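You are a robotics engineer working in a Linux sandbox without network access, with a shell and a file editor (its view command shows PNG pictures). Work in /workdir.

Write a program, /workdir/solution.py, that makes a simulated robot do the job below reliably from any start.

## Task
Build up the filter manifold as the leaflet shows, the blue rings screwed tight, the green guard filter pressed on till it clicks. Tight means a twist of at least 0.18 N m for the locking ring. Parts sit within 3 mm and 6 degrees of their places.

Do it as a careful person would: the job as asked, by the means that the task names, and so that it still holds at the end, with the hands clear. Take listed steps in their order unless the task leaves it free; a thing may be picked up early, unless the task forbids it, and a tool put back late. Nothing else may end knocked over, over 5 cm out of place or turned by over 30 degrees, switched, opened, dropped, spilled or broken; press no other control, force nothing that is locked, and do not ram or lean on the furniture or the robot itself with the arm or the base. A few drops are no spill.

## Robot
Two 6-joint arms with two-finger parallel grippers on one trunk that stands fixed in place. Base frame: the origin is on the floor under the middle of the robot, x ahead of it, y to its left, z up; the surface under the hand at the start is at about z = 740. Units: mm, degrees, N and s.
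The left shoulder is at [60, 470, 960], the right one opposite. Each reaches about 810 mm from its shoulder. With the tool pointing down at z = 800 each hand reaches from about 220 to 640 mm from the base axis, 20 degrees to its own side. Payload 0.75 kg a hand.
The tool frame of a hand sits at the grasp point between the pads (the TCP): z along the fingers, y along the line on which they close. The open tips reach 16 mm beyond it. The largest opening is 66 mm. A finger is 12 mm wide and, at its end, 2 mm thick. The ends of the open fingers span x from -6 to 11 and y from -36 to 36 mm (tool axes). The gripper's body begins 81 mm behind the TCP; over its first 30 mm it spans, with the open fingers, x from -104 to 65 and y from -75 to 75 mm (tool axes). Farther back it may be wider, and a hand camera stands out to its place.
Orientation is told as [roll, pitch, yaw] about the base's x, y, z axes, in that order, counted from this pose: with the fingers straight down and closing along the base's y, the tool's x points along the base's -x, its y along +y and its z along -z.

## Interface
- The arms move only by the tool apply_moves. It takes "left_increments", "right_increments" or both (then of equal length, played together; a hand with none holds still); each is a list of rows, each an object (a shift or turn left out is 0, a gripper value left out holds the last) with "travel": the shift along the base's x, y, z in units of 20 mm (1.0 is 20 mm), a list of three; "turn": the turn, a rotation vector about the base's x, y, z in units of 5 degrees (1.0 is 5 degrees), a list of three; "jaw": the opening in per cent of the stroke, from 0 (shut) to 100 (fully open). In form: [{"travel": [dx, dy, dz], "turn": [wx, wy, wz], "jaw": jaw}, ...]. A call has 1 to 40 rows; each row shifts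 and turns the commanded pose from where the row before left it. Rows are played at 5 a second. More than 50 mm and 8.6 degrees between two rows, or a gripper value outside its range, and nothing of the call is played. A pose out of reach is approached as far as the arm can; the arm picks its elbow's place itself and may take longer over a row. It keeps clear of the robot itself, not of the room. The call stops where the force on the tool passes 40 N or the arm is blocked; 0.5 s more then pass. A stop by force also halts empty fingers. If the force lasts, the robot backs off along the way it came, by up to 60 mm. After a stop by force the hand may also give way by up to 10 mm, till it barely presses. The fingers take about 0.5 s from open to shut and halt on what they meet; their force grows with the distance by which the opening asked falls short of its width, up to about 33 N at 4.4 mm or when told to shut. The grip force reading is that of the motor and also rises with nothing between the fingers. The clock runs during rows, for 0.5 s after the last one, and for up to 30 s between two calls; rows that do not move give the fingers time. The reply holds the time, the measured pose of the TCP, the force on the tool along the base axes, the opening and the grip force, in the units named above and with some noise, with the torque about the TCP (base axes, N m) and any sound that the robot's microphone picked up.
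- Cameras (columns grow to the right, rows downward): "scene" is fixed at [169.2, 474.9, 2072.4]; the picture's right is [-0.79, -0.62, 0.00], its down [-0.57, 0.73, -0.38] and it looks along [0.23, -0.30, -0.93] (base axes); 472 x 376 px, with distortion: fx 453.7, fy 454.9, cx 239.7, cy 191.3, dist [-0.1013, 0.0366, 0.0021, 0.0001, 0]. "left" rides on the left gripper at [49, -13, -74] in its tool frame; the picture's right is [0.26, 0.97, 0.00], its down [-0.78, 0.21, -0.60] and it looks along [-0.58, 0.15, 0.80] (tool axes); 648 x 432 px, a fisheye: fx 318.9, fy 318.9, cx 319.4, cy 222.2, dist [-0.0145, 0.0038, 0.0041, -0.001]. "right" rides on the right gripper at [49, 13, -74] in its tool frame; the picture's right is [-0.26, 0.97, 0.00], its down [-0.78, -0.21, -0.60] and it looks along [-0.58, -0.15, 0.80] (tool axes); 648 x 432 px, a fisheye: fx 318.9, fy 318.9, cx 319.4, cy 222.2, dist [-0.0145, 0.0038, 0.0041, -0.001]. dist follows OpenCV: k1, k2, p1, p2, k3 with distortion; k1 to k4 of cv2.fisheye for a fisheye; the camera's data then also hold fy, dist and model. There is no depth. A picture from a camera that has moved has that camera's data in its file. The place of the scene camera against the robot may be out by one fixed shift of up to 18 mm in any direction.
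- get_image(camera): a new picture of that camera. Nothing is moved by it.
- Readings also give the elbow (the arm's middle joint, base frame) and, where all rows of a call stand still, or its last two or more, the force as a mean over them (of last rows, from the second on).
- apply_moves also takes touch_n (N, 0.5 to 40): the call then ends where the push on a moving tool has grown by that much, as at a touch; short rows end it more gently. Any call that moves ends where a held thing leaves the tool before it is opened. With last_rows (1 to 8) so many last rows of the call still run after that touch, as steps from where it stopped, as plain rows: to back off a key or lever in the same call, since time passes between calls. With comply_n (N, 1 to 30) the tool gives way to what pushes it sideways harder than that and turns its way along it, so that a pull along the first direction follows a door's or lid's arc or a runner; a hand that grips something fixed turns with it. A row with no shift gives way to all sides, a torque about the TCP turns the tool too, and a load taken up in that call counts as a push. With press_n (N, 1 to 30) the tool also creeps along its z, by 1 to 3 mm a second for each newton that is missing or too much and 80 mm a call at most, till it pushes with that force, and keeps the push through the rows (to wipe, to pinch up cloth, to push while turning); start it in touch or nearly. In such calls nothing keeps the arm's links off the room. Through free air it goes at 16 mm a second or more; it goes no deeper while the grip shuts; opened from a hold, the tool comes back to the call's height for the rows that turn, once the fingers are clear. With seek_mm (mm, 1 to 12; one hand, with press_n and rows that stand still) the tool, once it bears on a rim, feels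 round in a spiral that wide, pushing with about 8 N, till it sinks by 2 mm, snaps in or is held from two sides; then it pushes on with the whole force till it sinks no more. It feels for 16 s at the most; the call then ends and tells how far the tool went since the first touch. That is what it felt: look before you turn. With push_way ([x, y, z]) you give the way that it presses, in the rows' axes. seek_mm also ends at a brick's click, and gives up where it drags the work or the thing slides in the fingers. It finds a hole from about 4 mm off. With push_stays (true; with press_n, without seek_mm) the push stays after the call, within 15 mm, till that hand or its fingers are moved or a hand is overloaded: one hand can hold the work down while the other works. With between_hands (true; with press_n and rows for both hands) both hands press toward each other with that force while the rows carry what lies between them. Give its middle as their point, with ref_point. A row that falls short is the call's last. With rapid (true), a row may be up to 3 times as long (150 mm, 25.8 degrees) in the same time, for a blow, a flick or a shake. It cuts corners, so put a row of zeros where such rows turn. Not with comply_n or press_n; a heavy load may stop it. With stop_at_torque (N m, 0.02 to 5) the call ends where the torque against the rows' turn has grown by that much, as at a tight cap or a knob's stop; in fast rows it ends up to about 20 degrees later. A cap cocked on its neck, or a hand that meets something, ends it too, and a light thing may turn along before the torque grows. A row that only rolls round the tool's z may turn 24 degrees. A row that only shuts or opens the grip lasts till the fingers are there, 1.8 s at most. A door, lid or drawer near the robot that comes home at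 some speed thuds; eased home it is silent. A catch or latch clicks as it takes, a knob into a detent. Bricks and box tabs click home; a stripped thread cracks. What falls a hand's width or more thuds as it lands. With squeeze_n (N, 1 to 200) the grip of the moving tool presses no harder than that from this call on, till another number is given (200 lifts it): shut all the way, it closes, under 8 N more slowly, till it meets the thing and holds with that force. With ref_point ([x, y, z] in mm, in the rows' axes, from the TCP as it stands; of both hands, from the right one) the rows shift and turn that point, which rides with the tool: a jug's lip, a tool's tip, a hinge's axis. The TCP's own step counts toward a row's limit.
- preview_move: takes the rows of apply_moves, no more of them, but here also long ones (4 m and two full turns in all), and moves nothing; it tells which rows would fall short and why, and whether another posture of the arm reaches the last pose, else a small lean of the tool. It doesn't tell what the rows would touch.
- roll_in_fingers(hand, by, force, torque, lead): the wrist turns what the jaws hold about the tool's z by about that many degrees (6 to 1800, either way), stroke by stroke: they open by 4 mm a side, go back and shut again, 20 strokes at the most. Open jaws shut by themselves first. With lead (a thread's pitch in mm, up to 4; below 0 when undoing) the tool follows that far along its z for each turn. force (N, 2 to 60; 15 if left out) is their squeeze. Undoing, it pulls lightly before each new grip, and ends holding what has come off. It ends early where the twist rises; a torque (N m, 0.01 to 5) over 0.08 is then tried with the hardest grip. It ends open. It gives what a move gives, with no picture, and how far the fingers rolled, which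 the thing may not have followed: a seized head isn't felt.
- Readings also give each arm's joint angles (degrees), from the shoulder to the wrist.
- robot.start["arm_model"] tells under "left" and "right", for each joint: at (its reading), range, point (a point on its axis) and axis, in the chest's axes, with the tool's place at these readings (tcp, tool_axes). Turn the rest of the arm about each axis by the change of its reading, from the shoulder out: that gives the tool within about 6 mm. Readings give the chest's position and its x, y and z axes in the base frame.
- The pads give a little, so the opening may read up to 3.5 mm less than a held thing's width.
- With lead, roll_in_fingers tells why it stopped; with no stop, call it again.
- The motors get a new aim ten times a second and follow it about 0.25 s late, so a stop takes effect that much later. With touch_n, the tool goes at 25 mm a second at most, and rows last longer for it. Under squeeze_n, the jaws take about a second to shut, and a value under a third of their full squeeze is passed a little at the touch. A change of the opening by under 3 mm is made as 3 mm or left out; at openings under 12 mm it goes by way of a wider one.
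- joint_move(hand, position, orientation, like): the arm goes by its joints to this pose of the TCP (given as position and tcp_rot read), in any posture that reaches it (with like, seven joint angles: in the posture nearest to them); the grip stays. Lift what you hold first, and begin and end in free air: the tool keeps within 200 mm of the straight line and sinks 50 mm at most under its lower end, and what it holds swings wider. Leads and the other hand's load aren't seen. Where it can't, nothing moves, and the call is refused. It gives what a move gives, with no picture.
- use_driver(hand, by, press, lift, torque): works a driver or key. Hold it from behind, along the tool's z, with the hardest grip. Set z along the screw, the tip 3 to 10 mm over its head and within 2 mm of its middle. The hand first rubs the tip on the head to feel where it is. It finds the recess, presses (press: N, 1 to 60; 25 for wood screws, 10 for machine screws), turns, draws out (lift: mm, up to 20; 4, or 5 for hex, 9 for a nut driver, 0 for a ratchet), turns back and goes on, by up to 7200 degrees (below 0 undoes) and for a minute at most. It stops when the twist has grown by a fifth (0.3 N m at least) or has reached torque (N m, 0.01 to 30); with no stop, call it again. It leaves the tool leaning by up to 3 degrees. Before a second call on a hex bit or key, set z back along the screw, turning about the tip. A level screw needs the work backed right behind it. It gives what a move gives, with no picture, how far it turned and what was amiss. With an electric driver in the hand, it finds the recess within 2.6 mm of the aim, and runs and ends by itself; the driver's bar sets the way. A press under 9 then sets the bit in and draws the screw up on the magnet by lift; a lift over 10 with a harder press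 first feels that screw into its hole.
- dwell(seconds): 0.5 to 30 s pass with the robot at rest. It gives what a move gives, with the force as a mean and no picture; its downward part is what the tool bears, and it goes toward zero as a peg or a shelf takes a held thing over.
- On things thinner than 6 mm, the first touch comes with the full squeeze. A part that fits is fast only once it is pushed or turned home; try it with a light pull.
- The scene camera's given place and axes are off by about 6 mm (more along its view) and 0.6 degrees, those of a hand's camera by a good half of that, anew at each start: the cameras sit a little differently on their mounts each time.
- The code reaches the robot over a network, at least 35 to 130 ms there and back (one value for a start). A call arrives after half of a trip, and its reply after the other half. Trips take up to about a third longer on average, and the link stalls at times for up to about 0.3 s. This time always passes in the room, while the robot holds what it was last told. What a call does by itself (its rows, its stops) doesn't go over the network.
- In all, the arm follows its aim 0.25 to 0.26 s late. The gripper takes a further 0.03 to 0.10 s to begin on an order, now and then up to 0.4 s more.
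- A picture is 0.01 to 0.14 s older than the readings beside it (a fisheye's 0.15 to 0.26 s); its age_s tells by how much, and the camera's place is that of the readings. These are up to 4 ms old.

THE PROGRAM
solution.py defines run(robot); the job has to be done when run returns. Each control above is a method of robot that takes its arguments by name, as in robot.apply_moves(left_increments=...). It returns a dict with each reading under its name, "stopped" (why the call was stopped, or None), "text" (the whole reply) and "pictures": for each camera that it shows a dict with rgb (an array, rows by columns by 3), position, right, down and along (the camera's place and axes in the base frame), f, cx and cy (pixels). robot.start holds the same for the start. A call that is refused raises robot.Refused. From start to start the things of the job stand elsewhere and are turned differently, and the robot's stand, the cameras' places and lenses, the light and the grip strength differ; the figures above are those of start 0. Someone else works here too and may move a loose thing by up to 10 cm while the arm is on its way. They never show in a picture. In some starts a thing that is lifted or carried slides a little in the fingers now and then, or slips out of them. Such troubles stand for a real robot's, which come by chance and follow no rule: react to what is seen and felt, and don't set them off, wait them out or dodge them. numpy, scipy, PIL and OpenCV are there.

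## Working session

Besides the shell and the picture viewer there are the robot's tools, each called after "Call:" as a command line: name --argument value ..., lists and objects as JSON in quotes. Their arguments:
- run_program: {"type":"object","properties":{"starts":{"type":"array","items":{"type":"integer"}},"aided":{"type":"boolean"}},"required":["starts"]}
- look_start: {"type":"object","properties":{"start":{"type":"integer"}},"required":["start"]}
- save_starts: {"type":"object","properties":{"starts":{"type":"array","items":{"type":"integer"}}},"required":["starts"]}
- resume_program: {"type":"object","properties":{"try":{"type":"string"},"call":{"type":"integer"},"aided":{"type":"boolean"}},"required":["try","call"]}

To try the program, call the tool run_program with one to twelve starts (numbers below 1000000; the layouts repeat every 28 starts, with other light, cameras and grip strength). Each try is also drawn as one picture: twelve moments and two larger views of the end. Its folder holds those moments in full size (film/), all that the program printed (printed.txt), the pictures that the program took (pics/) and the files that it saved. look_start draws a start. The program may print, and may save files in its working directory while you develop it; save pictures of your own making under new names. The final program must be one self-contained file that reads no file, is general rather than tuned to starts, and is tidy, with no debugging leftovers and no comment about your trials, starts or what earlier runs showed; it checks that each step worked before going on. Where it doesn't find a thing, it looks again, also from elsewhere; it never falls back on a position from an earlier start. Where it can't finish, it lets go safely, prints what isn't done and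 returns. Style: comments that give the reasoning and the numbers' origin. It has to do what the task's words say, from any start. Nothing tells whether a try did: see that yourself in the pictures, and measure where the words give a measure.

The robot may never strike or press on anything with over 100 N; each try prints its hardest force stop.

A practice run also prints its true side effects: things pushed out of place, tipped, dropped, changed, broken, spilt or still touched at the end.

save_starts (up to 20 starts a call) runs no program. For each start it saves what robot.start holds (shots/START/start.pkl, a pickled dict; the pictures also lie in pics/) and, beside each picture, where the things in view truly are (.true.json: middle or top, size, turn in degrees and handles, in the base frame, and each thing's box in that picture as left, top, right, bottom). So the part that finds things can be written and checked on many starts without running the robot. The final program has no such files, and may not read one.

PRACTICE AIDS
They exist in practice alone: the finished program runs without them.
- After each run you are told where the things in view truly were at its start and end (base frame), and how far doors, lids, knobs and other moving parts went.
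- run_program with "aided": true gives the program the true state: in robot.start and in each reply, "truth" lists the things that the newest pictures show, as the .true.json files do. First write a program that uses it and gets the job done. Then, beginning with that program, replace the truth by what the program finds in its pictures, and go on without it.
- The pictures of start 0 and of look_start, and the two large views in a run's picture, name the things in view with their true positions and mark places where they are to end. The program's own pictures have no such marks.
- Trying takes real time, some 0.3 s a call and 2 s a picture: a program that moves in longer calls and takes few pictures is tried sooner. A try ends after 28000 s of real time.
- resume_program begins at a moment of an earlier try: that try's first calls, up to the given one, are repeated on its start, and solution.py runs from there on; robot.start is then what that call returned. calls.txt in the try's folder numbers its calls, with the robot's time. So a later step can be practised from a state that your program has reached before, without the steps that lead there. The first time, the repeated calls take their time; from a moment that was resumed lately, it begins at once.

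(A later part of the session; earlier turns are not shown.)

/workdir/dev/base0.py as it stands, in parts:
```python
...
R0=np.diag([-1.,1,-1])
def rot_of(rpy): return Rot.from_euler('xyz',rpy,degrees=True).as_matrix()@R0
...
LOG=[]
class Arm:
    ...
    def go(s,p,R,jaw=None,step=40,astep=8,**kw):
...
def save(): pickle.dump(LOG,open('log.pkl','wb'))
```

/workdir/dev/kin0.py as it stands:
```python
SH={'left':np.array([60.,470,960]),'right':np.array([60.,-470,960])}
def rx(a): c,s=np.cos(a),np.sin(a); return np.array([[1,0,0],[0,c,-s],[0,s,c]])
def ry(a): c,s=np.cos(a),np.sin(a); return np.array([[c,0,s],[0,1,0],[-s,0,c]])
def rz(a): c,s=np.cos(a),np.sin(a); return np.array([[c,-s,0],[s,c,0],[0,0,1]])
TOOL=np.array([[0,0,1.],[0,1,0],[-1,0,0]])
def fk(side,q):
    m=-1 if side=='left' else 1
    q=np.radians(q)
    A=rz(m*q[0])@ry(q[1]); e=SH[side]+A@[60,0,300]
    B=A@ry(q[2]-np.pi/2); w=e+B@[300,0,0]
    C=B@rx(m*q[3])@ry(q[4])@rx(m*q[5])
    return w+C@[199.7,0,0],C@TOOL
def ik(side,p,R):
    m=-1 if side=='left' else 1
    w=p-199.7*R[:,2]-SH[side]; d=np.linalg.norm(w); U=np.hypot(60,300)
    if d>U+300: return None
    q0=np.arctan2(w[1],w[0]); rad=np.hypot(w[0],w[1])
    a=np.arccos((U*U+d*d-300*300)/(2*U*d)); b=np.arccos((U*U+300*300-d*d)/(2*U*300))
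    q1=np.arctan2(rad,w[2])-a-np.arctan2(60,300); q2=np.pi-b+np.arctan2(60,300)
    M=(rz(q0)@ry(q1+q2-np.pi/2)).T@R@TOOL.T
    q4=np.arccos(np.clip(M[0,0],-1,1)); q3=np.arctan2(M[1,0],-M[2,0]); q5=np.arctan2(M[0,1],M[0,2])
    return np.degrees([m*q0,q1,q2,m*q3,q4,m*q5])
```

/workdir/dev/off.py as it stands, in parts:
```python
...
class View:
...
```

View /tmp/a.png

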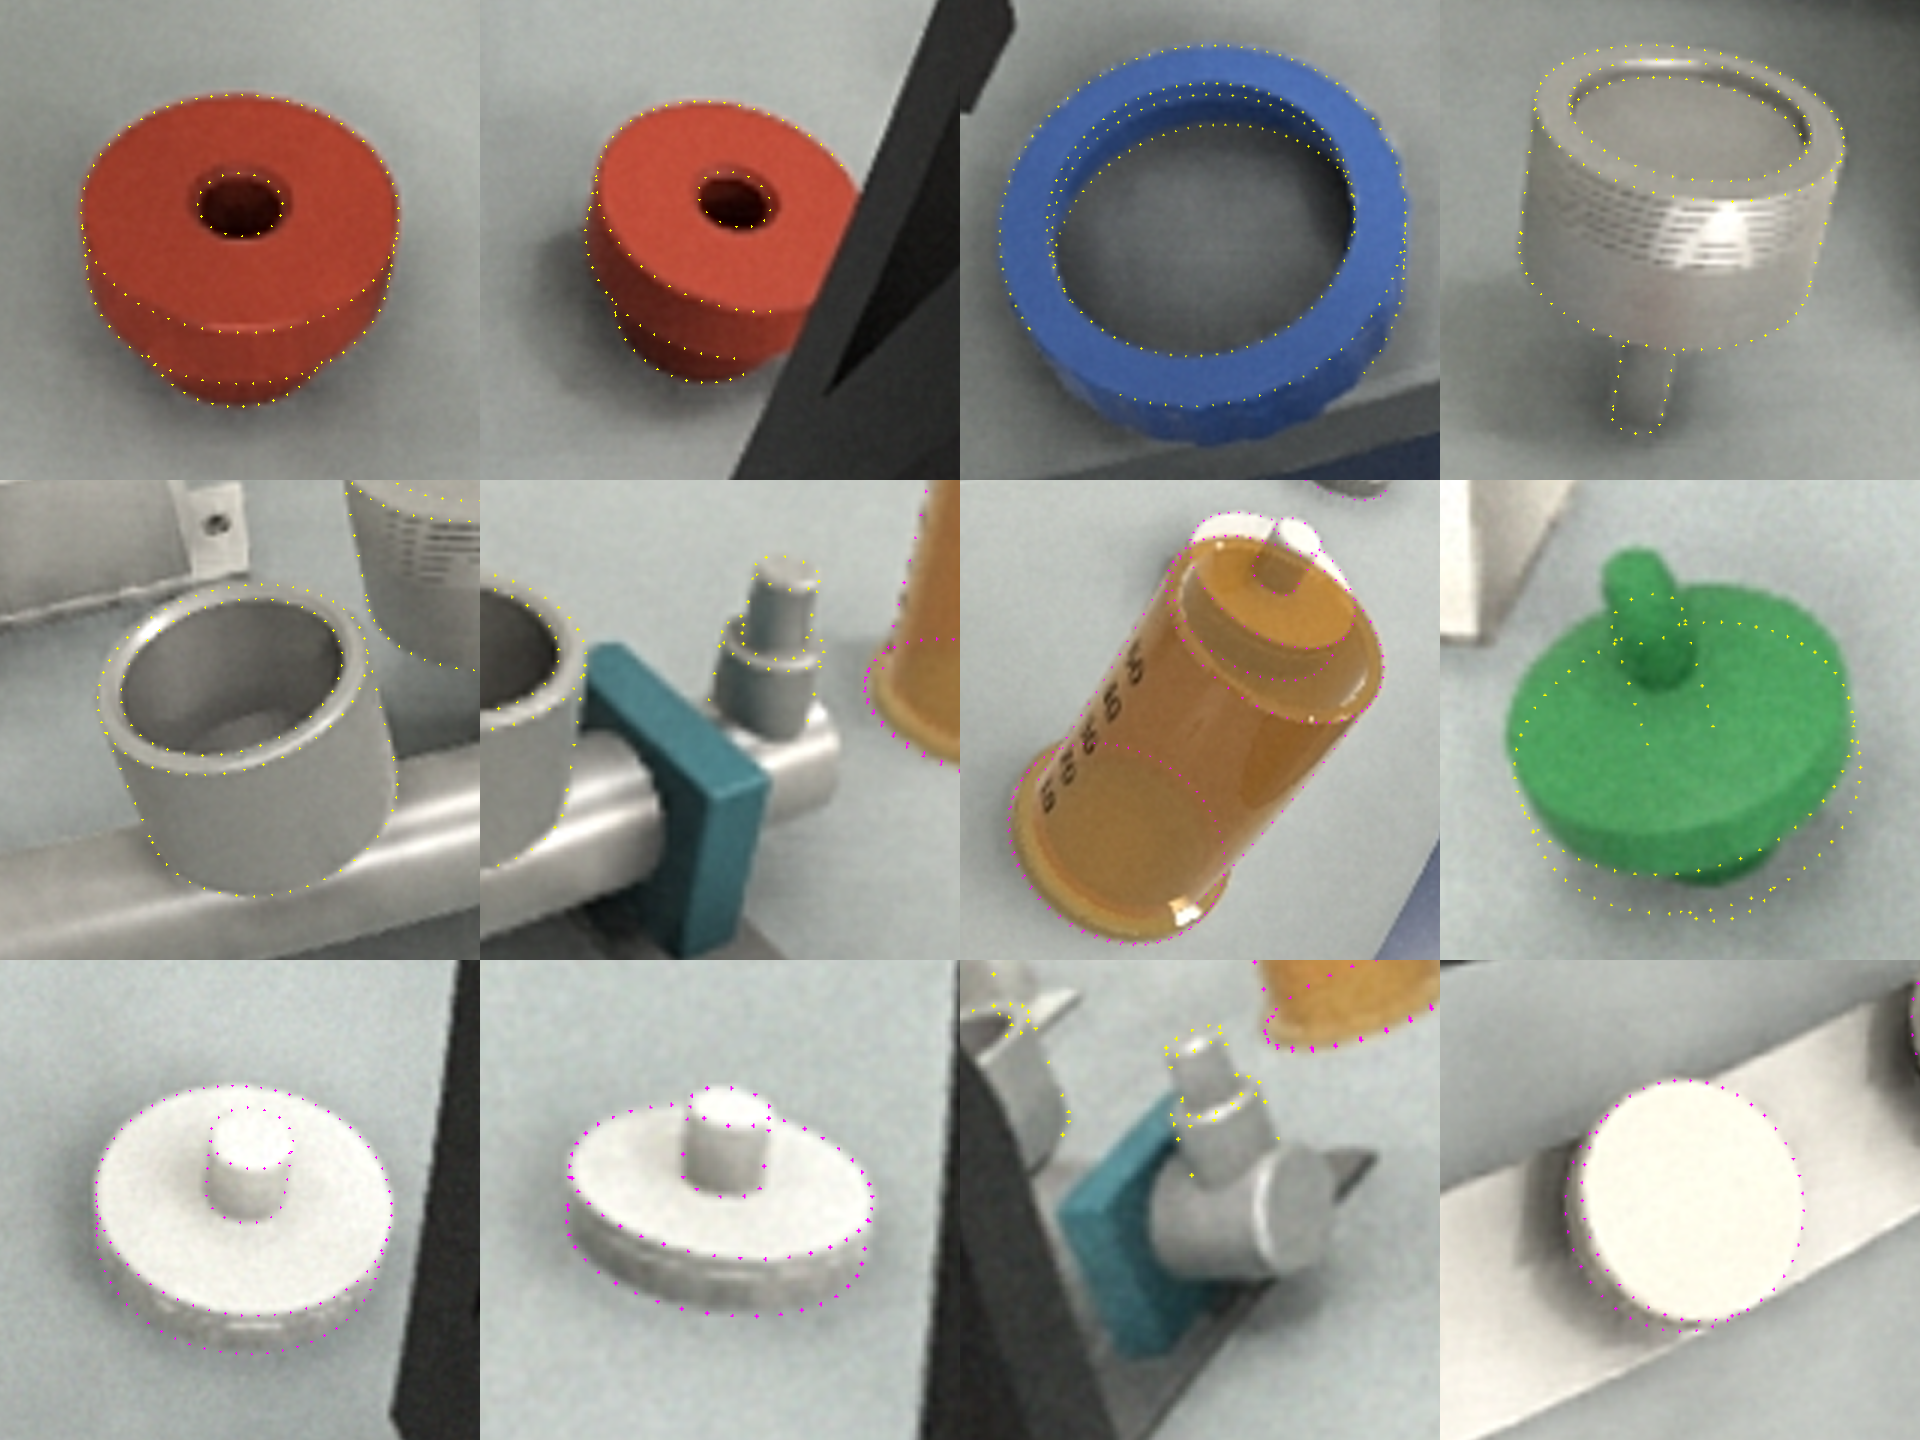

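```bash
cd /workdir && cat > /tmp/t.py <<'E'
exec(open('/workdir/dev/off.py').read())
from scipy.optimize import least_squares
np.set_printoptions(suppress=True,linewidth=200)
L=pickle.load(open('/workdir/runs/006_start0/log.pkl','rb'))
V=[View(r['pictures'][s]) for s,rep,r,cp,cR in L]
cams,objs,P=pickle.load(open('/workdir/dev/ba2.pkl','rb'))
def chain(side,q):
    m=-1 if side=='left' else 1; q=np.radians(q)
    A0=rz(m*q[0]); A=A0@ry(q[1]); e=SH[side]+A@[60,0,300]; B=A@ry(q[2]-np.pi/2); w=e+B@[300,0,0]
    C=B@rx(m*q[3]); D=C@ry(q[4])
    return [(SH[side],m*A0[:,2]),(SH[side],A0[:,1]),(e,A0[:,1]),(w,m*B[:,0]),(w,C[:,1]),(w,m*D[:,0])],e,w,w+D[:,0]*100
for side in SH:
    I=[i for i,e in enumerate(L) if e[0]==side and i not in (30,36,28,15)]
    Q=[np.delete(L[i][1][side+'_joint angles'],2) for i in I]
    # given camera against FK of the joint readings
    M=[]
    for i,q in zip(I,Q):
        p,R=fk(side,q); M.append(np.r_[R.T@(V[i].c0-p),Rot.from_matrix(R.T@V[i].R0).as_rotvec(degrees=True), np.array(L[i][1][side+'_position'])-p])
    print(side,'mount',np.mean(M,0).round(2),np.std(M,0).round(2))
    def model(x,i,q,use):
        ax,e,w,g=chain(side,q); p,R=fk(side,q); dq=x[:6].copy()
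        if 'c' in use:
            ms=[(SH[side]*.5+e*.5,.8,1),(e*.5+w*.5,.8,2),(g,.9,5)]
            tau=np.array([sum(np.cross(c-pt,[0,0,-9.81*m])@a/1000 for c,m,k in ms if k>=j) for j,(pt,a) in enumerate(ax)])
            dq[[1,2,4]]+=x[12:15]*tau[[1,2,4]]
        if 'b' in use:
            qc=ik(side,L[i][3],L[i][4]); dq+=x[15:21]*np.clip((qc-q)/.3,-1,1)
        if 'g' in use: dq+=x[21:27]*(q-np.mean(Q,0))/57
        p2,R2=fk(side,q+dq); c=R.T@(V[i].c0-p); Rc=R.T@V[i].R0
        if 'm' in use: c=c+x[6:9]; Rc=Rot.from_rotvec(x[9:12],degrees=True).as_matrix()@Rc
        cc,RR=p2+R2@c,R2@Rc
        if 's' in use: B=Rot.from_rotvec(np.r_[x[30:32],0],degrees=True).as_matrix(); cc=SH[side]+B@(cc-SH[side])+x[27:30]; RR=B@RR
        return np.r_[cc-cams[i][0],3*Rot.from_matrix(RR@cams[i][1].T).as_rotvec(degrees=True)]
    for use in ['','m','mc','mcb','mcg','mcs','ms','mcbgs']:
        r=least_squares(lambda x:np.r_[np.concatenate([model(x,i,q,use) for i,q in zip(I,Q)]),.03*x],np.zeros(32))
        e=r.fun[:-32].reshape(-1,6); x=r.x.round(2); print(use,(e.std(0)/[1,1,1,3,3,3]).round(2),'\n   off',x[:6],'mount',x[6:12],'comp',x[12:15],'back',x[15:21],'gain',x[21:27],'sh',x[27:])
E
python3 /tmp/t.py
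```

```text
left mount [ 48.59 -12.72 -73.95 -31.18 -24.05  72.31  -0.23   0.24   0.04] [0.26 0.28 0.25 0.06 0.05 0.05 0.25 0.29 0.33]
 [1.42 2.26 0.92 0.21 0.17 0.15] 
   off [ 1.2  -0.07  1.51 -1.73 -2.54  1.42] mount [0. 0. 0. 0. 0. 0.] comp [0. 0. 0.] back [0. 0. 0. 0. 0. 0.] gain [0. 0. 0. 0. 0. 0.] sh [0. 0. 0. 0. 0.]
m [0.59 0.88 0.42 0.15 0.14 0.04] 
   off [ 0.81 -0.27  0.6  -1.53 -1.36 -3.61] mount [ 1.22 -6.99  5.86 -0.25 -0.1  -4.5 ] comp [0. 0. 0.] back [0. 0. 0. 0. 0. 0.] gain [0. 0. 0. 0. 0. 0.] sh [0. 0. 0. 0. 0.]
mc [0.56 0.86 0.34 0.15 0.15 0.04] 
   off [ 0.81 -0.51  0.39 -1.54 -1.39 -6.53] mount [ 0.   -9.56  5.99 -0.25 -0.05 -7.42] comp [ 0.03  0.08 -0.28] back [0. 0. 0. 0. 0. 0.] gain [0. 0. 0. 0. 0. 0.] sh [0. 0. 0. 0. 0.]
mcb [0.53 0.85 0.33 0.13 0.15 0.05] 
   off [ 0.81 -0.48  0.3  -1.47 -1.43 -7.27] mount [ -0.4  -10.08   6.07  -0.27  -0.09  -8.18] comp [ 0.02  0.11 -0.22] back [ 0.02  0.02 -0.01  0.09 -0.11 -0.02] gain [0. 0. 0. 0. 0. 0.] sh [0. 0. 0. 0. 0.]
mcg [0.63 0.75 0.3  0.14 0.13 0.05] 
   off [  0.82   1.11  -0.03  -1.56  -1.43 -12.79] mount [ -2.97 -14.63   5.73  -0.24  -0.05 -13.72] comp [-0.23  0.22 -0.72] back [-0.  0.  0.  0.  0.  0.] gain [ 0.1   1.47 -0.06  0.88 -0.21 -0.01] sh [0. 0. 0. 0. 0.]
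mcs [0.22 0.29 0.22 0.08 0.08 0.05] 
   off [ 0.52 -0.79  0.02 -1.65 -0.95 -3.12] mount [ 1.19 -5.46  4.45 -0.18 -0.12 -3.78] comp [ 0.02  0.02 -0.51] back [-0. -0. -0. -0. -0. -0.] gain [ 0. -0. -0.  0.  0. -0.] sh [-3.22 -1.92 -2.91  0.27  0.49]
ms [0.23 0.33 0.29 0.07 0.11 0.05] 
   off [ 0.53 -0.61  0.05 -1.64 -0.99 -2.44] mount [ 1.41 -4.83  5.3  -0.2  -0.17 -3.11] comp [ 0.  0. -0.] back [-0.  0. -0. -0.  0. -0.] gain [-0. -0.  0.  0. -0.  0.] sh [-3.41 -1.74 -1.68  0.27  0.52]
mcbgs [0.19 0.25 0.21 0.06 0.07 0.07] 
   off [ 0.53 -1.57 -0.02 -1.69 -0.61 -1.93] mount [ 1.57 -4.52  4.19 -0.18 -0.12 -2.64] comp [ 0.14 -0.07 -0.95] back [ 0.   -0.01 -0.   -0.04  0.01 -0.03] gain [-0.12 -0.71 -0.05  0.78 -0.37 -0.02] sh [-3.82 -1.4  -4.59  0.28  0.53]
right mount [ 48.85  12.17 -73.68 -25.68 -33.43 100.77  -0.08  -0.2    0.19] [0.3  0.26 0.2  0.03 0.04 0.03 0.24 0.16 0.29]
 [2.63 2.54 1.78 0.34 0.17 0.22] 
   off [-2.19 -0.32 -1.32  4.38  4.68 -1.8 ] mount [0. 0. 0. 0. 0. 0.] comp [0. 0. 0.] back [0. 0. 0. 0. 0. 0.] gain [0. 0. 0. 0. 0. 0.] sh [0. 0. 0. 0. 0.]
m [1.29 2.15 1.13 0.31 0.2  0.07] 
   off [ -1.96   0.6   -1.62   3.85   3.94 -11.9 ] mount [ 0.32  8.46 -6.48 -0.57 -0.03 10.53] comp [0. 0. 0.] back [0. 0. 0. 0. 0. 0.] gain [0. 0. 0. 0. 0. 0.] sh [0. 0. 0. 0. 0.]
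mc [1.2  2.13 1.02 0.22 0.28 0.06] 
   off [-1.94  1.34 -1.51  3.85  3.89 -9.64] mount [ 1.51  6.39 -7.75 -0.6  -0.07  8.29] comp [-0.08 -0.04 -0.64] back [0. 0. 0. 0. 0. 0.] gain [0. 0. 0. 0. 0. 0.] sh [0. 0. 0. 0. 0.]
mcb [1.05 2.1  0.76 0.25 0.28 0.1 ] 
   off [-2.29  1.35 -1.57  3.89  3.8  -6.54] mount [ 0.99  8.99 -7.73 -0.48  0.03 11.71] comp [-0.08 -0.03 -0.68] back [ 0.41  0.08  0.09 -0.07 -0.09 -6.54] gain [0. 0. 0. 0. 0. 0.] sh [0. 0. 0. 0. 0.]
mcg [1.56 1.54 0.99 0.22 0.23 0.12] 
   off [-2.02 -0.88 -1.04  3.91  4.02 -9.4 ] mount [ 1.58  6.54 -7.22 -0.57 -0.11  7.91] comp [ 0.25 -0.18 -0.68] back [-0. -0. -0.  0.  0. -0.] gain [-0.52 -1.77  0.08 -6.41 -0.11  0.01] sh [0. 0. 0. 0. 0.]
mcs [0.22 0.31 0.28 0.08 0.07 0.06] 
   off [-1.04  0.02 -0.34  3.68  3.19  1.65] mount [ 5.29 -0.87 -6.82 -0.16 -0.05 -2.13] comp [-0.03 -0.04 -0.32] back [ 0.  0.  0. -0.  0.  0.] gain [ 0. -0.  0. -0. -0.  0.] sh [ 9.38 -3.37  1.96  0.14  0.67]
ms [0.2  0.37 0.32 0.1  0.07 0.06] 
   off [-1.04 -0.38 -0.34  3.7   3.14  1.45] mount [ 5.22 -0.59 -6.14 -0.15 -0.05 -1.94] comp [ 0. -0. -0.] back [-0.  0. -0. -0.  0. -0.] gain [-0. -0.  0. -0.  0. -0.] sh [ 9.86 -3.11  2.34  0.08  0.72]
mcbgs [0.24 0.29 0.24 0.06 0.06 0.04] 
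   off [-1.   -0.91 -0.02  3.61  3.3   1.11] mount [ 5.17 -1.24 -7.18 -0.18 -0.05 -2.7 ] comp [ 0.12 -0.21  0.15] back [-0.07 -0.01 -0.05 -0.01  0.01  1.11] gain [-0.13 -0.87  0.01 -0.76  0.3   0.04] sh [ 8.52 -3.88  1.04  0.16  0.71]
```

```bash
cd /workdir
cat > /tmp/t.py <<'E'
exec(open('/workdir/dev/off.py').read())
from scipy.optimize import least_squares
np.set_printoptions(suppress=True,linewidth=200)
L=pickle.load(open('/workdir/runs/006_start0/log.pkl','rb'))
def chain(side,q):
    m=-1 if side=='left' else 1; q=np.radians(q)
    A0=rz(m*q[0]); A=A0@ry(q[1]); e=SH[side]+A@[60,0,300]; B=A@ry(q[2]-np.pi/2); w=e+B@[300,0,0]
    C=B@rx(m*q[3]); D=C@ry(q[4])
    return [(SH[side],m*A0[:,2]),(SH[side],A0[:,1]),(e,A0[:,1]),(w,m*B[:,0]),(w,C[:,1]),(w,m*D[:,0])]
for side in SH:
    E=[];T=[];prev=None
    for s,rep,r,cp,cR in L:
        if s!=side: continue
        p=np.array(rep[s+'_position']); R=rot_of(rep[s+'_tcp_rot']); q=ik(s,p,R); qc=ik(s,cp,cR)
        F=np.array(rep[s+'_contact_force']); M=np.array(rep[s+'_ft_torque'])
        tau=np.array([(np.cross((p-pt)/1000,F)+M)@a for pt,a in chain(s,q)])
        print(s,'dq',(q-prev).round(0) if prev is not None else '','e',(qc-q).round(2),'tau',tau.round(2)); prev=q
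        E.append(qc-q);T.append(tau)
    E=np.array(E);T=np.array(T)
    for j in range(6): 
        c=np.polyfit(T[:,j],E[:,j],1); print(j,'deg/Nm',c.round(3),'res',np.std(E[:,j]-np.polyval(c,T[:,j])).round(3))
E
python3 /tmp/t.py
```

```text
left dq  e [ 0.13 -0.83  0.42  0.05 -0.52  0.22] tau [ 0.2   0.35 -2.55 -0.   -1.8  -0.02]
left dq [  1.  -5.  23.   0. -18. -18.] e [-0.14 -0.35  0.25 -0.19 -0.37 -0.24] tau [-0.36  0.   -2.5  -0.13 -1.43  0.05]
left dq [ -1.  15. -19.   0.   3. -11.] e [ 0.18  0.74 -0.55 -0.46 -0.23  0.19] tau [-0.24  0.27  1.66 -0.03  1.18  0.06]
left dq [  8.   5.  -5.  -1. -10.  -2.] e [ 0.1   0.34 -0.52 -0.89 -0.04  0.43] tau [-0.3   0.36  2.76 -0.03  1.9   0.01]
left dq [  5.   5.  -6.  -3. -15.   2.] e [-0.11  0.31 -0.9  -0.51  0.23  0.36] tau [-0.25 -0.38  2.23  0.05  1.68  0.06]
left dq [ 3. -4.  4.  3. 26. 15.] e [ 0.03 -0.66 -0.14  0.05 -0.1   0.31] tau [-0.07  0.39 -2.14 -0.12 -1.87 -0.05]
left dq [  5. -10.   0.   1.  10. -15.] e [ 0.45 -0.65 -0.4  -0.61 -0.06  0.21] tau [ 0.03  1.95  0.19 -0.09 -0.98 -0.02]
left dq [ -7.   5. -18.  11.  21.  43.] e [-0.15  0.59 -0.44  0.31  0.27 -0.15] tau [ 0.41  0.61  2.73 -0.18  1.72  0.03]
left dq [-28. -12.  46. -11. -42. -29.] e [ 0.12  0.29  0.22 -0.43 -0.8   0.18] tau [ 0.11 -0.51 -2.15  0.14 -0.94  0.04]
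left dq [ -9.   1.   1.   1.  -1. -69.] e [ 0.26  1.11 -0.23 -1.26 -1.17  0.75] tau [-0.07 -0.04  1.2  -0.1   0.97 -0.02]
left dq [  7.  15. -28.  -0.  14. -23.] e [ 0.44 -0.04  0.53 -1.13 -1.69  0.54] tau [0.02 0.77 2.87 0.05 1.55 0.01]
left dq [ -9. -12.  -6.  -0.  19.  -9.] e [-0.01 -2.05  1.55 -1.01 -2.15 -0.28] tau [-0.02  1.84  0.76  0.02 -0.6  -0.02]
left dq [  8.  16.  -7.  -0. -11.  77.] e [ 0.17  0.35 -0.12 -0.63 -0.53  0.45] tau [ 0.04  0.65  2.76 -0.09  1.92 -0.03]
left dq [ -6.   5.  -3.  -2. -22.   5.] e [ 0.14  0.74 -0.87 -0.87 -0.5   0.58] tau [0.22 0.29 2.69 0.11 2.06 0.01]
left dq [ -1.   5.  -3.  -1. -17.  -0.] e [-0.06  0.42 -0.96 -0.97 -0.01  0.82] tau [ 0.11 -0.59  1.83  0.11  1.53  0.05]
left dq [ -4. -14.  30.   2.  19.  35.] e [-0.04 -0.25 -0.7   0.07  0.39 -0.08] tau [-0.39  0.78 -2.53 -0.12 -2.12  0.02]
left dq [ 17. -24.  36.   1. -12. -44.] e [ 0.18  1.21 -0.37 -1.02 -1.19  0.84] tau [ 0.08  0.13 -2.49 -0.02 -1.47 -0.04]
left dq [ -9.  -4. -20.  11.  40.  39.] e [-0.19  0.2  -0.3   0.27 -0.21 -0.29] tau [ 0.05  1.07  0.62 -0.22 -0.69 -0.02]
left dq [ 18.  -3.   4.  -9. -35. -80.] e [ 0.52 -0.51  0.79 -1.33 -1.59  1.14] tau [-0.16  0.18 -2.32  0.   -1.32  0.02]
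left dq [ 1. -0.  1. -1. -1. 81.] e [-0.22 -0.17  0.2  -0.09 -0.43 -0.08] tau [ 0.26  0.44 -1.03  0.03 -0.61 -0.04]
left dq [  1.  16. -29.  -2.  32.   2.] e [-0.01  0.65 -0.45 -0.2   0.2  -0.07] tau [-0.53  0.6   2.73 -0.17  1.43  0.03]
0 deg/Nm [-0.028  0.084] res 0.206
1 deg/Nm [-0.642  0.35 ] res 0.614
2 deg/Nm [-0.095 -0.11 ] res 0.567
3 deg/Nm [-2.692 -0.615] res 0.424
4 deg/Nm [ 0.069 -0.507] res 0.673
5 deg/Nm [-0.47   0.281] res 0.394
right dq  e [ 0.19  0.77 -0.67 -0.44 -0.24  0.3 ] tau [-0.09  0.92  3.19  0.04  1.95  0.01]
right dq [ -0.   7.  11.   0. -18. -21.] e [ 0.31  1.49 -0.94 -0.77  0.18  0.82] tau [ 0.25 -1.27 -1.14  0.    0.05 -0.06]
right dq [  2.  15. -20.  -1.  -3. -17.] e [ 0.44  0.55 -0.68 -0.97 -0.58  0.5 ] tau [-0.16  0.04  2.53 -0.08  1.9  -0.01]
right dq [  4.   6.  -6.   1. -14.  -8.] e [ 0.54  0.45 -0.78 -1.42 -0.67  1.3 ] tau [ 0.15 -0.23  2.22 -0.05  1.68 -0.05]
right dq [ 9. -3. -3. -0. 31.  9.] e [ 0.6  -0.43 -1.41 -0.7   0.32  0.92] tau [-0.    1.43  0.23 -0.08 -0.65 -0.03]
right dq [  5.   0.  -1.  -1. -10.  -4.] e [ 0.31 -0.29 -0.83 -1.08 -0.3   0.61] tau [0.21 1.09 0.9  0.15 0.39 0.06]
right dq [-33.   3.  -7.   1.  14. -63.] e [ 0.47 -0.45  0.55 -1.   -1.61  0.52] tau [-0.15  0.96  2.44 -0.03  1.42  0.04]
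right dq [-11.  -5.  20.  -0. -15.  79.] e [ 0.31 -0.29 -0.83 -0.61  0.04  0.82] tau [ 0.12  0.05 -2.97 -0.03 -1.9  -0.05]
right dq [  1.  11. -21.  -0.  -1. -18.] e [ 0.67  0.83 -1.6  -1.17  0.32  1.05] tau [ 0.06  0.93  3.36 -0.09  2.13 -0.04]
right dq [ -1.   3.  -2.  -0. -16.  -1.] e [ 0.31  0.91 -2.12 -1.43  0.85  1.21] tau [-0.19 -0.3   1.89 -0.13  1.52 -0.06]
right dq [ 20. -32.  55.   1.   1.   9.] e [ 0.53  0.04 -0.2  -1.12 -0.19  1.42] tau [-0.03  0.29 -2.14 -0.11 -1.61 -0.06]
right dq [  6.  -0. -35.  -1.  51. -13.] e [ 0.9   0.81 -1.02 -0.67 -0.01  0.42] tau [-0.07  0.4   2.63  0.07  1.32  0.03]
right dq [ -4. -12.  27.  -2. -50.  46.] e [ 0.24  0.4  -0.58 -0.49 -0.06  0.45] tau [ 0.02  0.08 -2.33  0.06 -1.25  0.05]
right dq [ -0.  -0.  -0.   1.   1. -82.] e [ 0.55  0.44 -0.27 -1.93 -1.39  2.04] tau [0.25 0.19 1.02 0.17 0.74 0.06]
right dq [ -8.  28. -26.  -8. -27.  48.] e [ 0.31  0.77 -1.68 -3.51  0.27  3.52] tau [-0.23  0.02  2.01  0.03  1.19  0.03]
right dq [  6.   9. -10. -46.   0.  53.] e [ 0.39  0.95 -2.21  0.15  1.44  0.06] tau [-0.72 -0.74  1.67  0.26  0.8   0.11]
right dq [  4. -30.  19.  53.  55. -19.] e [ 0.02 -0.22 -0.22  0.29  0.44  0.25] tau [ 0.02  0.28 -2.77 -0.07 -2.3  -0.04]
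0 deg/Nm [0.032 0.418] res 0.199
1 deg/Nm [-0.543  0.527] res 0.425
2 deg/Nm [-0.094 -0.84 ] res 0.667
3 deg/Nm [ 0.558 -0.995] res 0.822
4 deg/Nm [-0.091 -0.029] res 0.705
5 deg/Nm [-1.389  0.951] res 0.801
```

```bash
cd /workdir && cat dev/base0.py dev/kin0.py - > solution.py <<'E'
def pose(az,tilt,roll=0):
    return rz(np.radians(az))@ry(-np.radians(tilt))@R0@rz(np.radians(roll))
def run(robot):
    L=Arm(robot,'left'); Rr=Arm(robot,'right'); rng=np.random.default_rng(0)
    def rec(A,tag): LOG.append((A.side,tag,A.rep,A.cp.copy(),A.cR.copy()))
    def walk(A,p,az,tilt):
        A.go(p,pose(az,tilt)); rec(A,'far'); q0=ik(A.side,A.cp,A.cR); q=q0.copy(); v=rng.choice([-1,1],6)*1.
        for k in range(30):
            v*=np.where(rng.random(6)<.18,-1,1); v=np.where(abs(q-q0)>2.5,np.sign(q0-q),v)
            q=q+v*rng.uniform(.1,.5,6); A.go(*fk(A.side,q)); rec(A,'walk')
    for v in [([300,300,900],-30,0),([450,250,900],-30,0),([480,60,900],-45,30)]: walk(L,*v)
    L.go([450,480,900],pose(0,0),jaw=0); rec(L,'far')
    L.go([450,480,790],pose(0,0)); rec(L,'far')
    for z in list(range(780,735,-3))+list(range(738,790,4)): L.go([450,480,z],pose(0,0)); rec(L,'press')
    L.go([430,500,790],pose(0,30)); rec(L,'far')
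    for z in list(range(780,730,-3))+list(range(735,790,4)): L.go([430,500,z],pose(0,30)); rec(L,'press2')
    L.go([300,420,1000],pose(0,0))
    for v in [([300,-300,900],30,0),([450,-60,900],45,25)]: walk(Rr,*v)
    save()
E
```

```text
(no output)
```

Call:
run_program --starts '[0]'

```text
start 0: the program ran to its end; ended at 181 s after 218 calls; force stops 1, the hardest at 40 N; side effects: none; picture: runs/007_start0/film.png
truly, at the start (base frame, mm): rubber bung middle [670.0, 311.0, 754.0], turned 127.0 degrees; filter head middle [770.0, 306.0, 773.0], turned -19.0 degrees; frit disc middle [364.0, 165.0, 757.0], turned -90.0 degrees; filter funnel middle [615.0, -9.0, 771.0], turned 128.0 degrees; funnel lid middle [534.0, -273.0, 752.0], turned -50.0 degrees; rubber bung middle [523.0, 434.0, 754.0], turned -124.0 degrees; filter head middle [528.0, 48.0, 773.0], turned 162.0 degrees; frit disc middle [364.0, 95.0, 757.0], turned -90.0 degrees; filter funnel middle [502.0, -143.0, 771.0], turned 122.0 degrees; funnel lid middle [375.0, -168.0, 752.0], turned -68.0 degrees; rubber bung middle [346.0, 271.0, 754.0], turned -153.0 degrees; filter head middle [596.0, 177.0, 779.0], turned -140.0 degrees; frit disc middle [364.0, 25.0, 757.0], turned -90.0 degrees; filter funnel middle [361.0, -78.0, 771.0], turned 122.0 degrees; funnel lid middle [391.0, -267.0, 752.0], turned -102.0 degrees; locking ring middle [430.0, 322.0, 748.0], turned 24.0 degrees
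truly, at the end (base frame, mm): rubber bung middle [670.0, 311.0, 754.0], turned 127.0 degrees; filter head middle [770.0, 306.0, 773.0], turned -19.0 degrees; frit disc middle [364.0, 165.0, 757.0], turned -90.0 degrees; filter funnel middle [615.0, -9.0, 771.0], turned 128.0 degrees; funnel lid middle [534.0, -273.0, 752.0], turned -50.0 degrees; rubber bung middle [523.0, 434.0, 754.0], turned -124.0 degrees; filter head middle [528.0, 48.0, 773.0], turned 162.0 degrees; frit disc middle [364.0, 95.0, 757.0], turned -90.0 degrees; filter funnel middle [502.0, -143.0, 771.0], turned 122.0 degrees; funnel lid middle [375.0, -168.0, 752.0], turned -68.0 degrees; rubber bung middle [346.0, 271.0, 754.0], turned -153.0 degrees; filter head middle [596.0, 177.0, 779.0], turned -140.0 degrees; frit disc middle [364.0, 25.0, 757.0], turned -90.0 degrees; filter funnel middle [361.0, -78.0, 771.0], turned 122.0 degrees; funnel lid middle [391.0, -267.0, 752.0], turned -102.0 degrees; locking ring middle [430.0, 322.0, 748.0], turned 24.0 degrees
30. ] [  0.5 -31.   44.1] -> [471.5 -58.5 921.8] [1.5, -29.5, 44.0] F [5.0, 4.8, 1.2] None t 167.5 pics [] real 0.7
right go [469.9 -55.8 923.4] [  0.2 -30.2  44.8] -> [469.5 -57.7 919.4] [1.5, -29.5, 44.2] F [4.3, 3.6, 1.1] None t 168.3 pics [] real 0.7
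right go [466.9 -55.6 918.7] [ -0.4 -29.3  45.7] -> [466.2 -56.9 917.6] [0.6, -29.0, 45.6] F [0.0, 0.4, 1.7] None t 169.1 pics [] real 0.7
right go [466.3 -58.8 917.1] [ -0.8 -28.9  46.2] -> [463.6 -58.4 914.1] [0.3, -28.4, 46.3] F [3.1, 3.2, 0.8] None t 169.8 pics [] real 0.8
right go [466.4 -63.4 915.8] [ -1.3 -28.2  46.6] -> [464.4 -63.3 911.1] [-0.2, -27.6, 46.5] F [4.3, 5.2, 0.0] None t 170.6 pics [] real 0.7
right go [464.9 -65.1 917.6] [ -0.6 -27.9  45.7] -> [461.6 -65.6 908.7] [0.1, -26.6, 46.2] F [4.7, 6.3, -1.1] None t 171.4 pics [] real 0.6
right go [464.8 -67.5 916.8] [ -0.4 -27.6  45.6] -> [461.2 -68.5 906.5] [0.4, -26.1, 46.0] F [3.1, 3.2, -2.4] None t 172.4 pics [] real 0.9
right go [462.2 -67.5 919.6] [ -0.4 -27.4  45.6] -> [461.1 -69.7 906.1] [0.5, -25.8, 45.8] F [8.6, 7.6, -2.5] None t 173.1 pics [] real 1.2
right go [460.  -68.5 918.9] [ -0.7 -27.   45.9] -> [459.6 -72.6 906.5] [0.3, -25.3, 45.8] F [6.4, 4.8, -3.1] None t 173.9 pics [] real 0.6
right go [457.8 -69.9 918.5] [ -0.9 -26.7  45.9] -> [456.9 -73.6 906.2] [0.2, -24.9, 45.8] F [10.0, 10.0, -2.0] None t 174.7 pics [] real 0.8
right go [452.7 -69.2 916.3] [ -0.8 -26.1  46. ] -> [453.6 -72.5 905.2] [0.2, -24.6, 45.8] F [10.2, 9.3, -3.2] None t 175.5 pics [] real 0.7
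right go [453.9 -73.5 912.4] [ -1.  -25.3  45.6] -> [451.8 -75.1 902. ] [0.0, -23.9, 45.9] F [5.9, 7.3, -1.3] None t 176.3 pics [] real 0.7
right go [456.5 -77.5 907.7] [ -1.  -25.1  45. ] -> [453.9 -78.2 901.3] [-0.2, -23.8, 45.1] F [6.1, 6.4, 0.3] None t 177.2 pics [] real 0.8
right go [458.1 -80.3 901.5] [ -1.3 -24.7  44.7] -> [454.2 -80.4 898.1] [-0.4, -23.8, 45.0] F [5.3, 4.4, 0.4] None t 177.9 pics [] real 0.7
right go [459.2 -81.7 903.9] [ -1.5 -25.2  45. ] -> [455.7 -81.6 898. ] [-0.5, -23.8, 45.1] F [3.8, 4.8, 0.1] None t 178.7 pics [] real 0.7
right go [462.9 -81.7 907.9] [ -1.5 -26.   44.9] -> [457.6 -83.6 897.4] [-0.6, -24.1, 45.1] F [2.1, 3.3, -2.0] None t 179.5 pics [] real 0.7
right go [464.6 -82.3 911.2] [ -1.4 -26.2  44.7] -> [459.6 -85.2 897.7] [-0.5, -24.2, 45.1] F [-1.9, 0.0, -5.0] None t 180.3 pics [] real 0.7
right go [467.2 -86.7 912.1] [ -1.7 -26.1  44.3] -> [462.9 -88.7 897.7] [-0.7, -24.2, 44.5] F [3.0, 2.9, -5.0] None t 181.1 pics [] real 0.7
```

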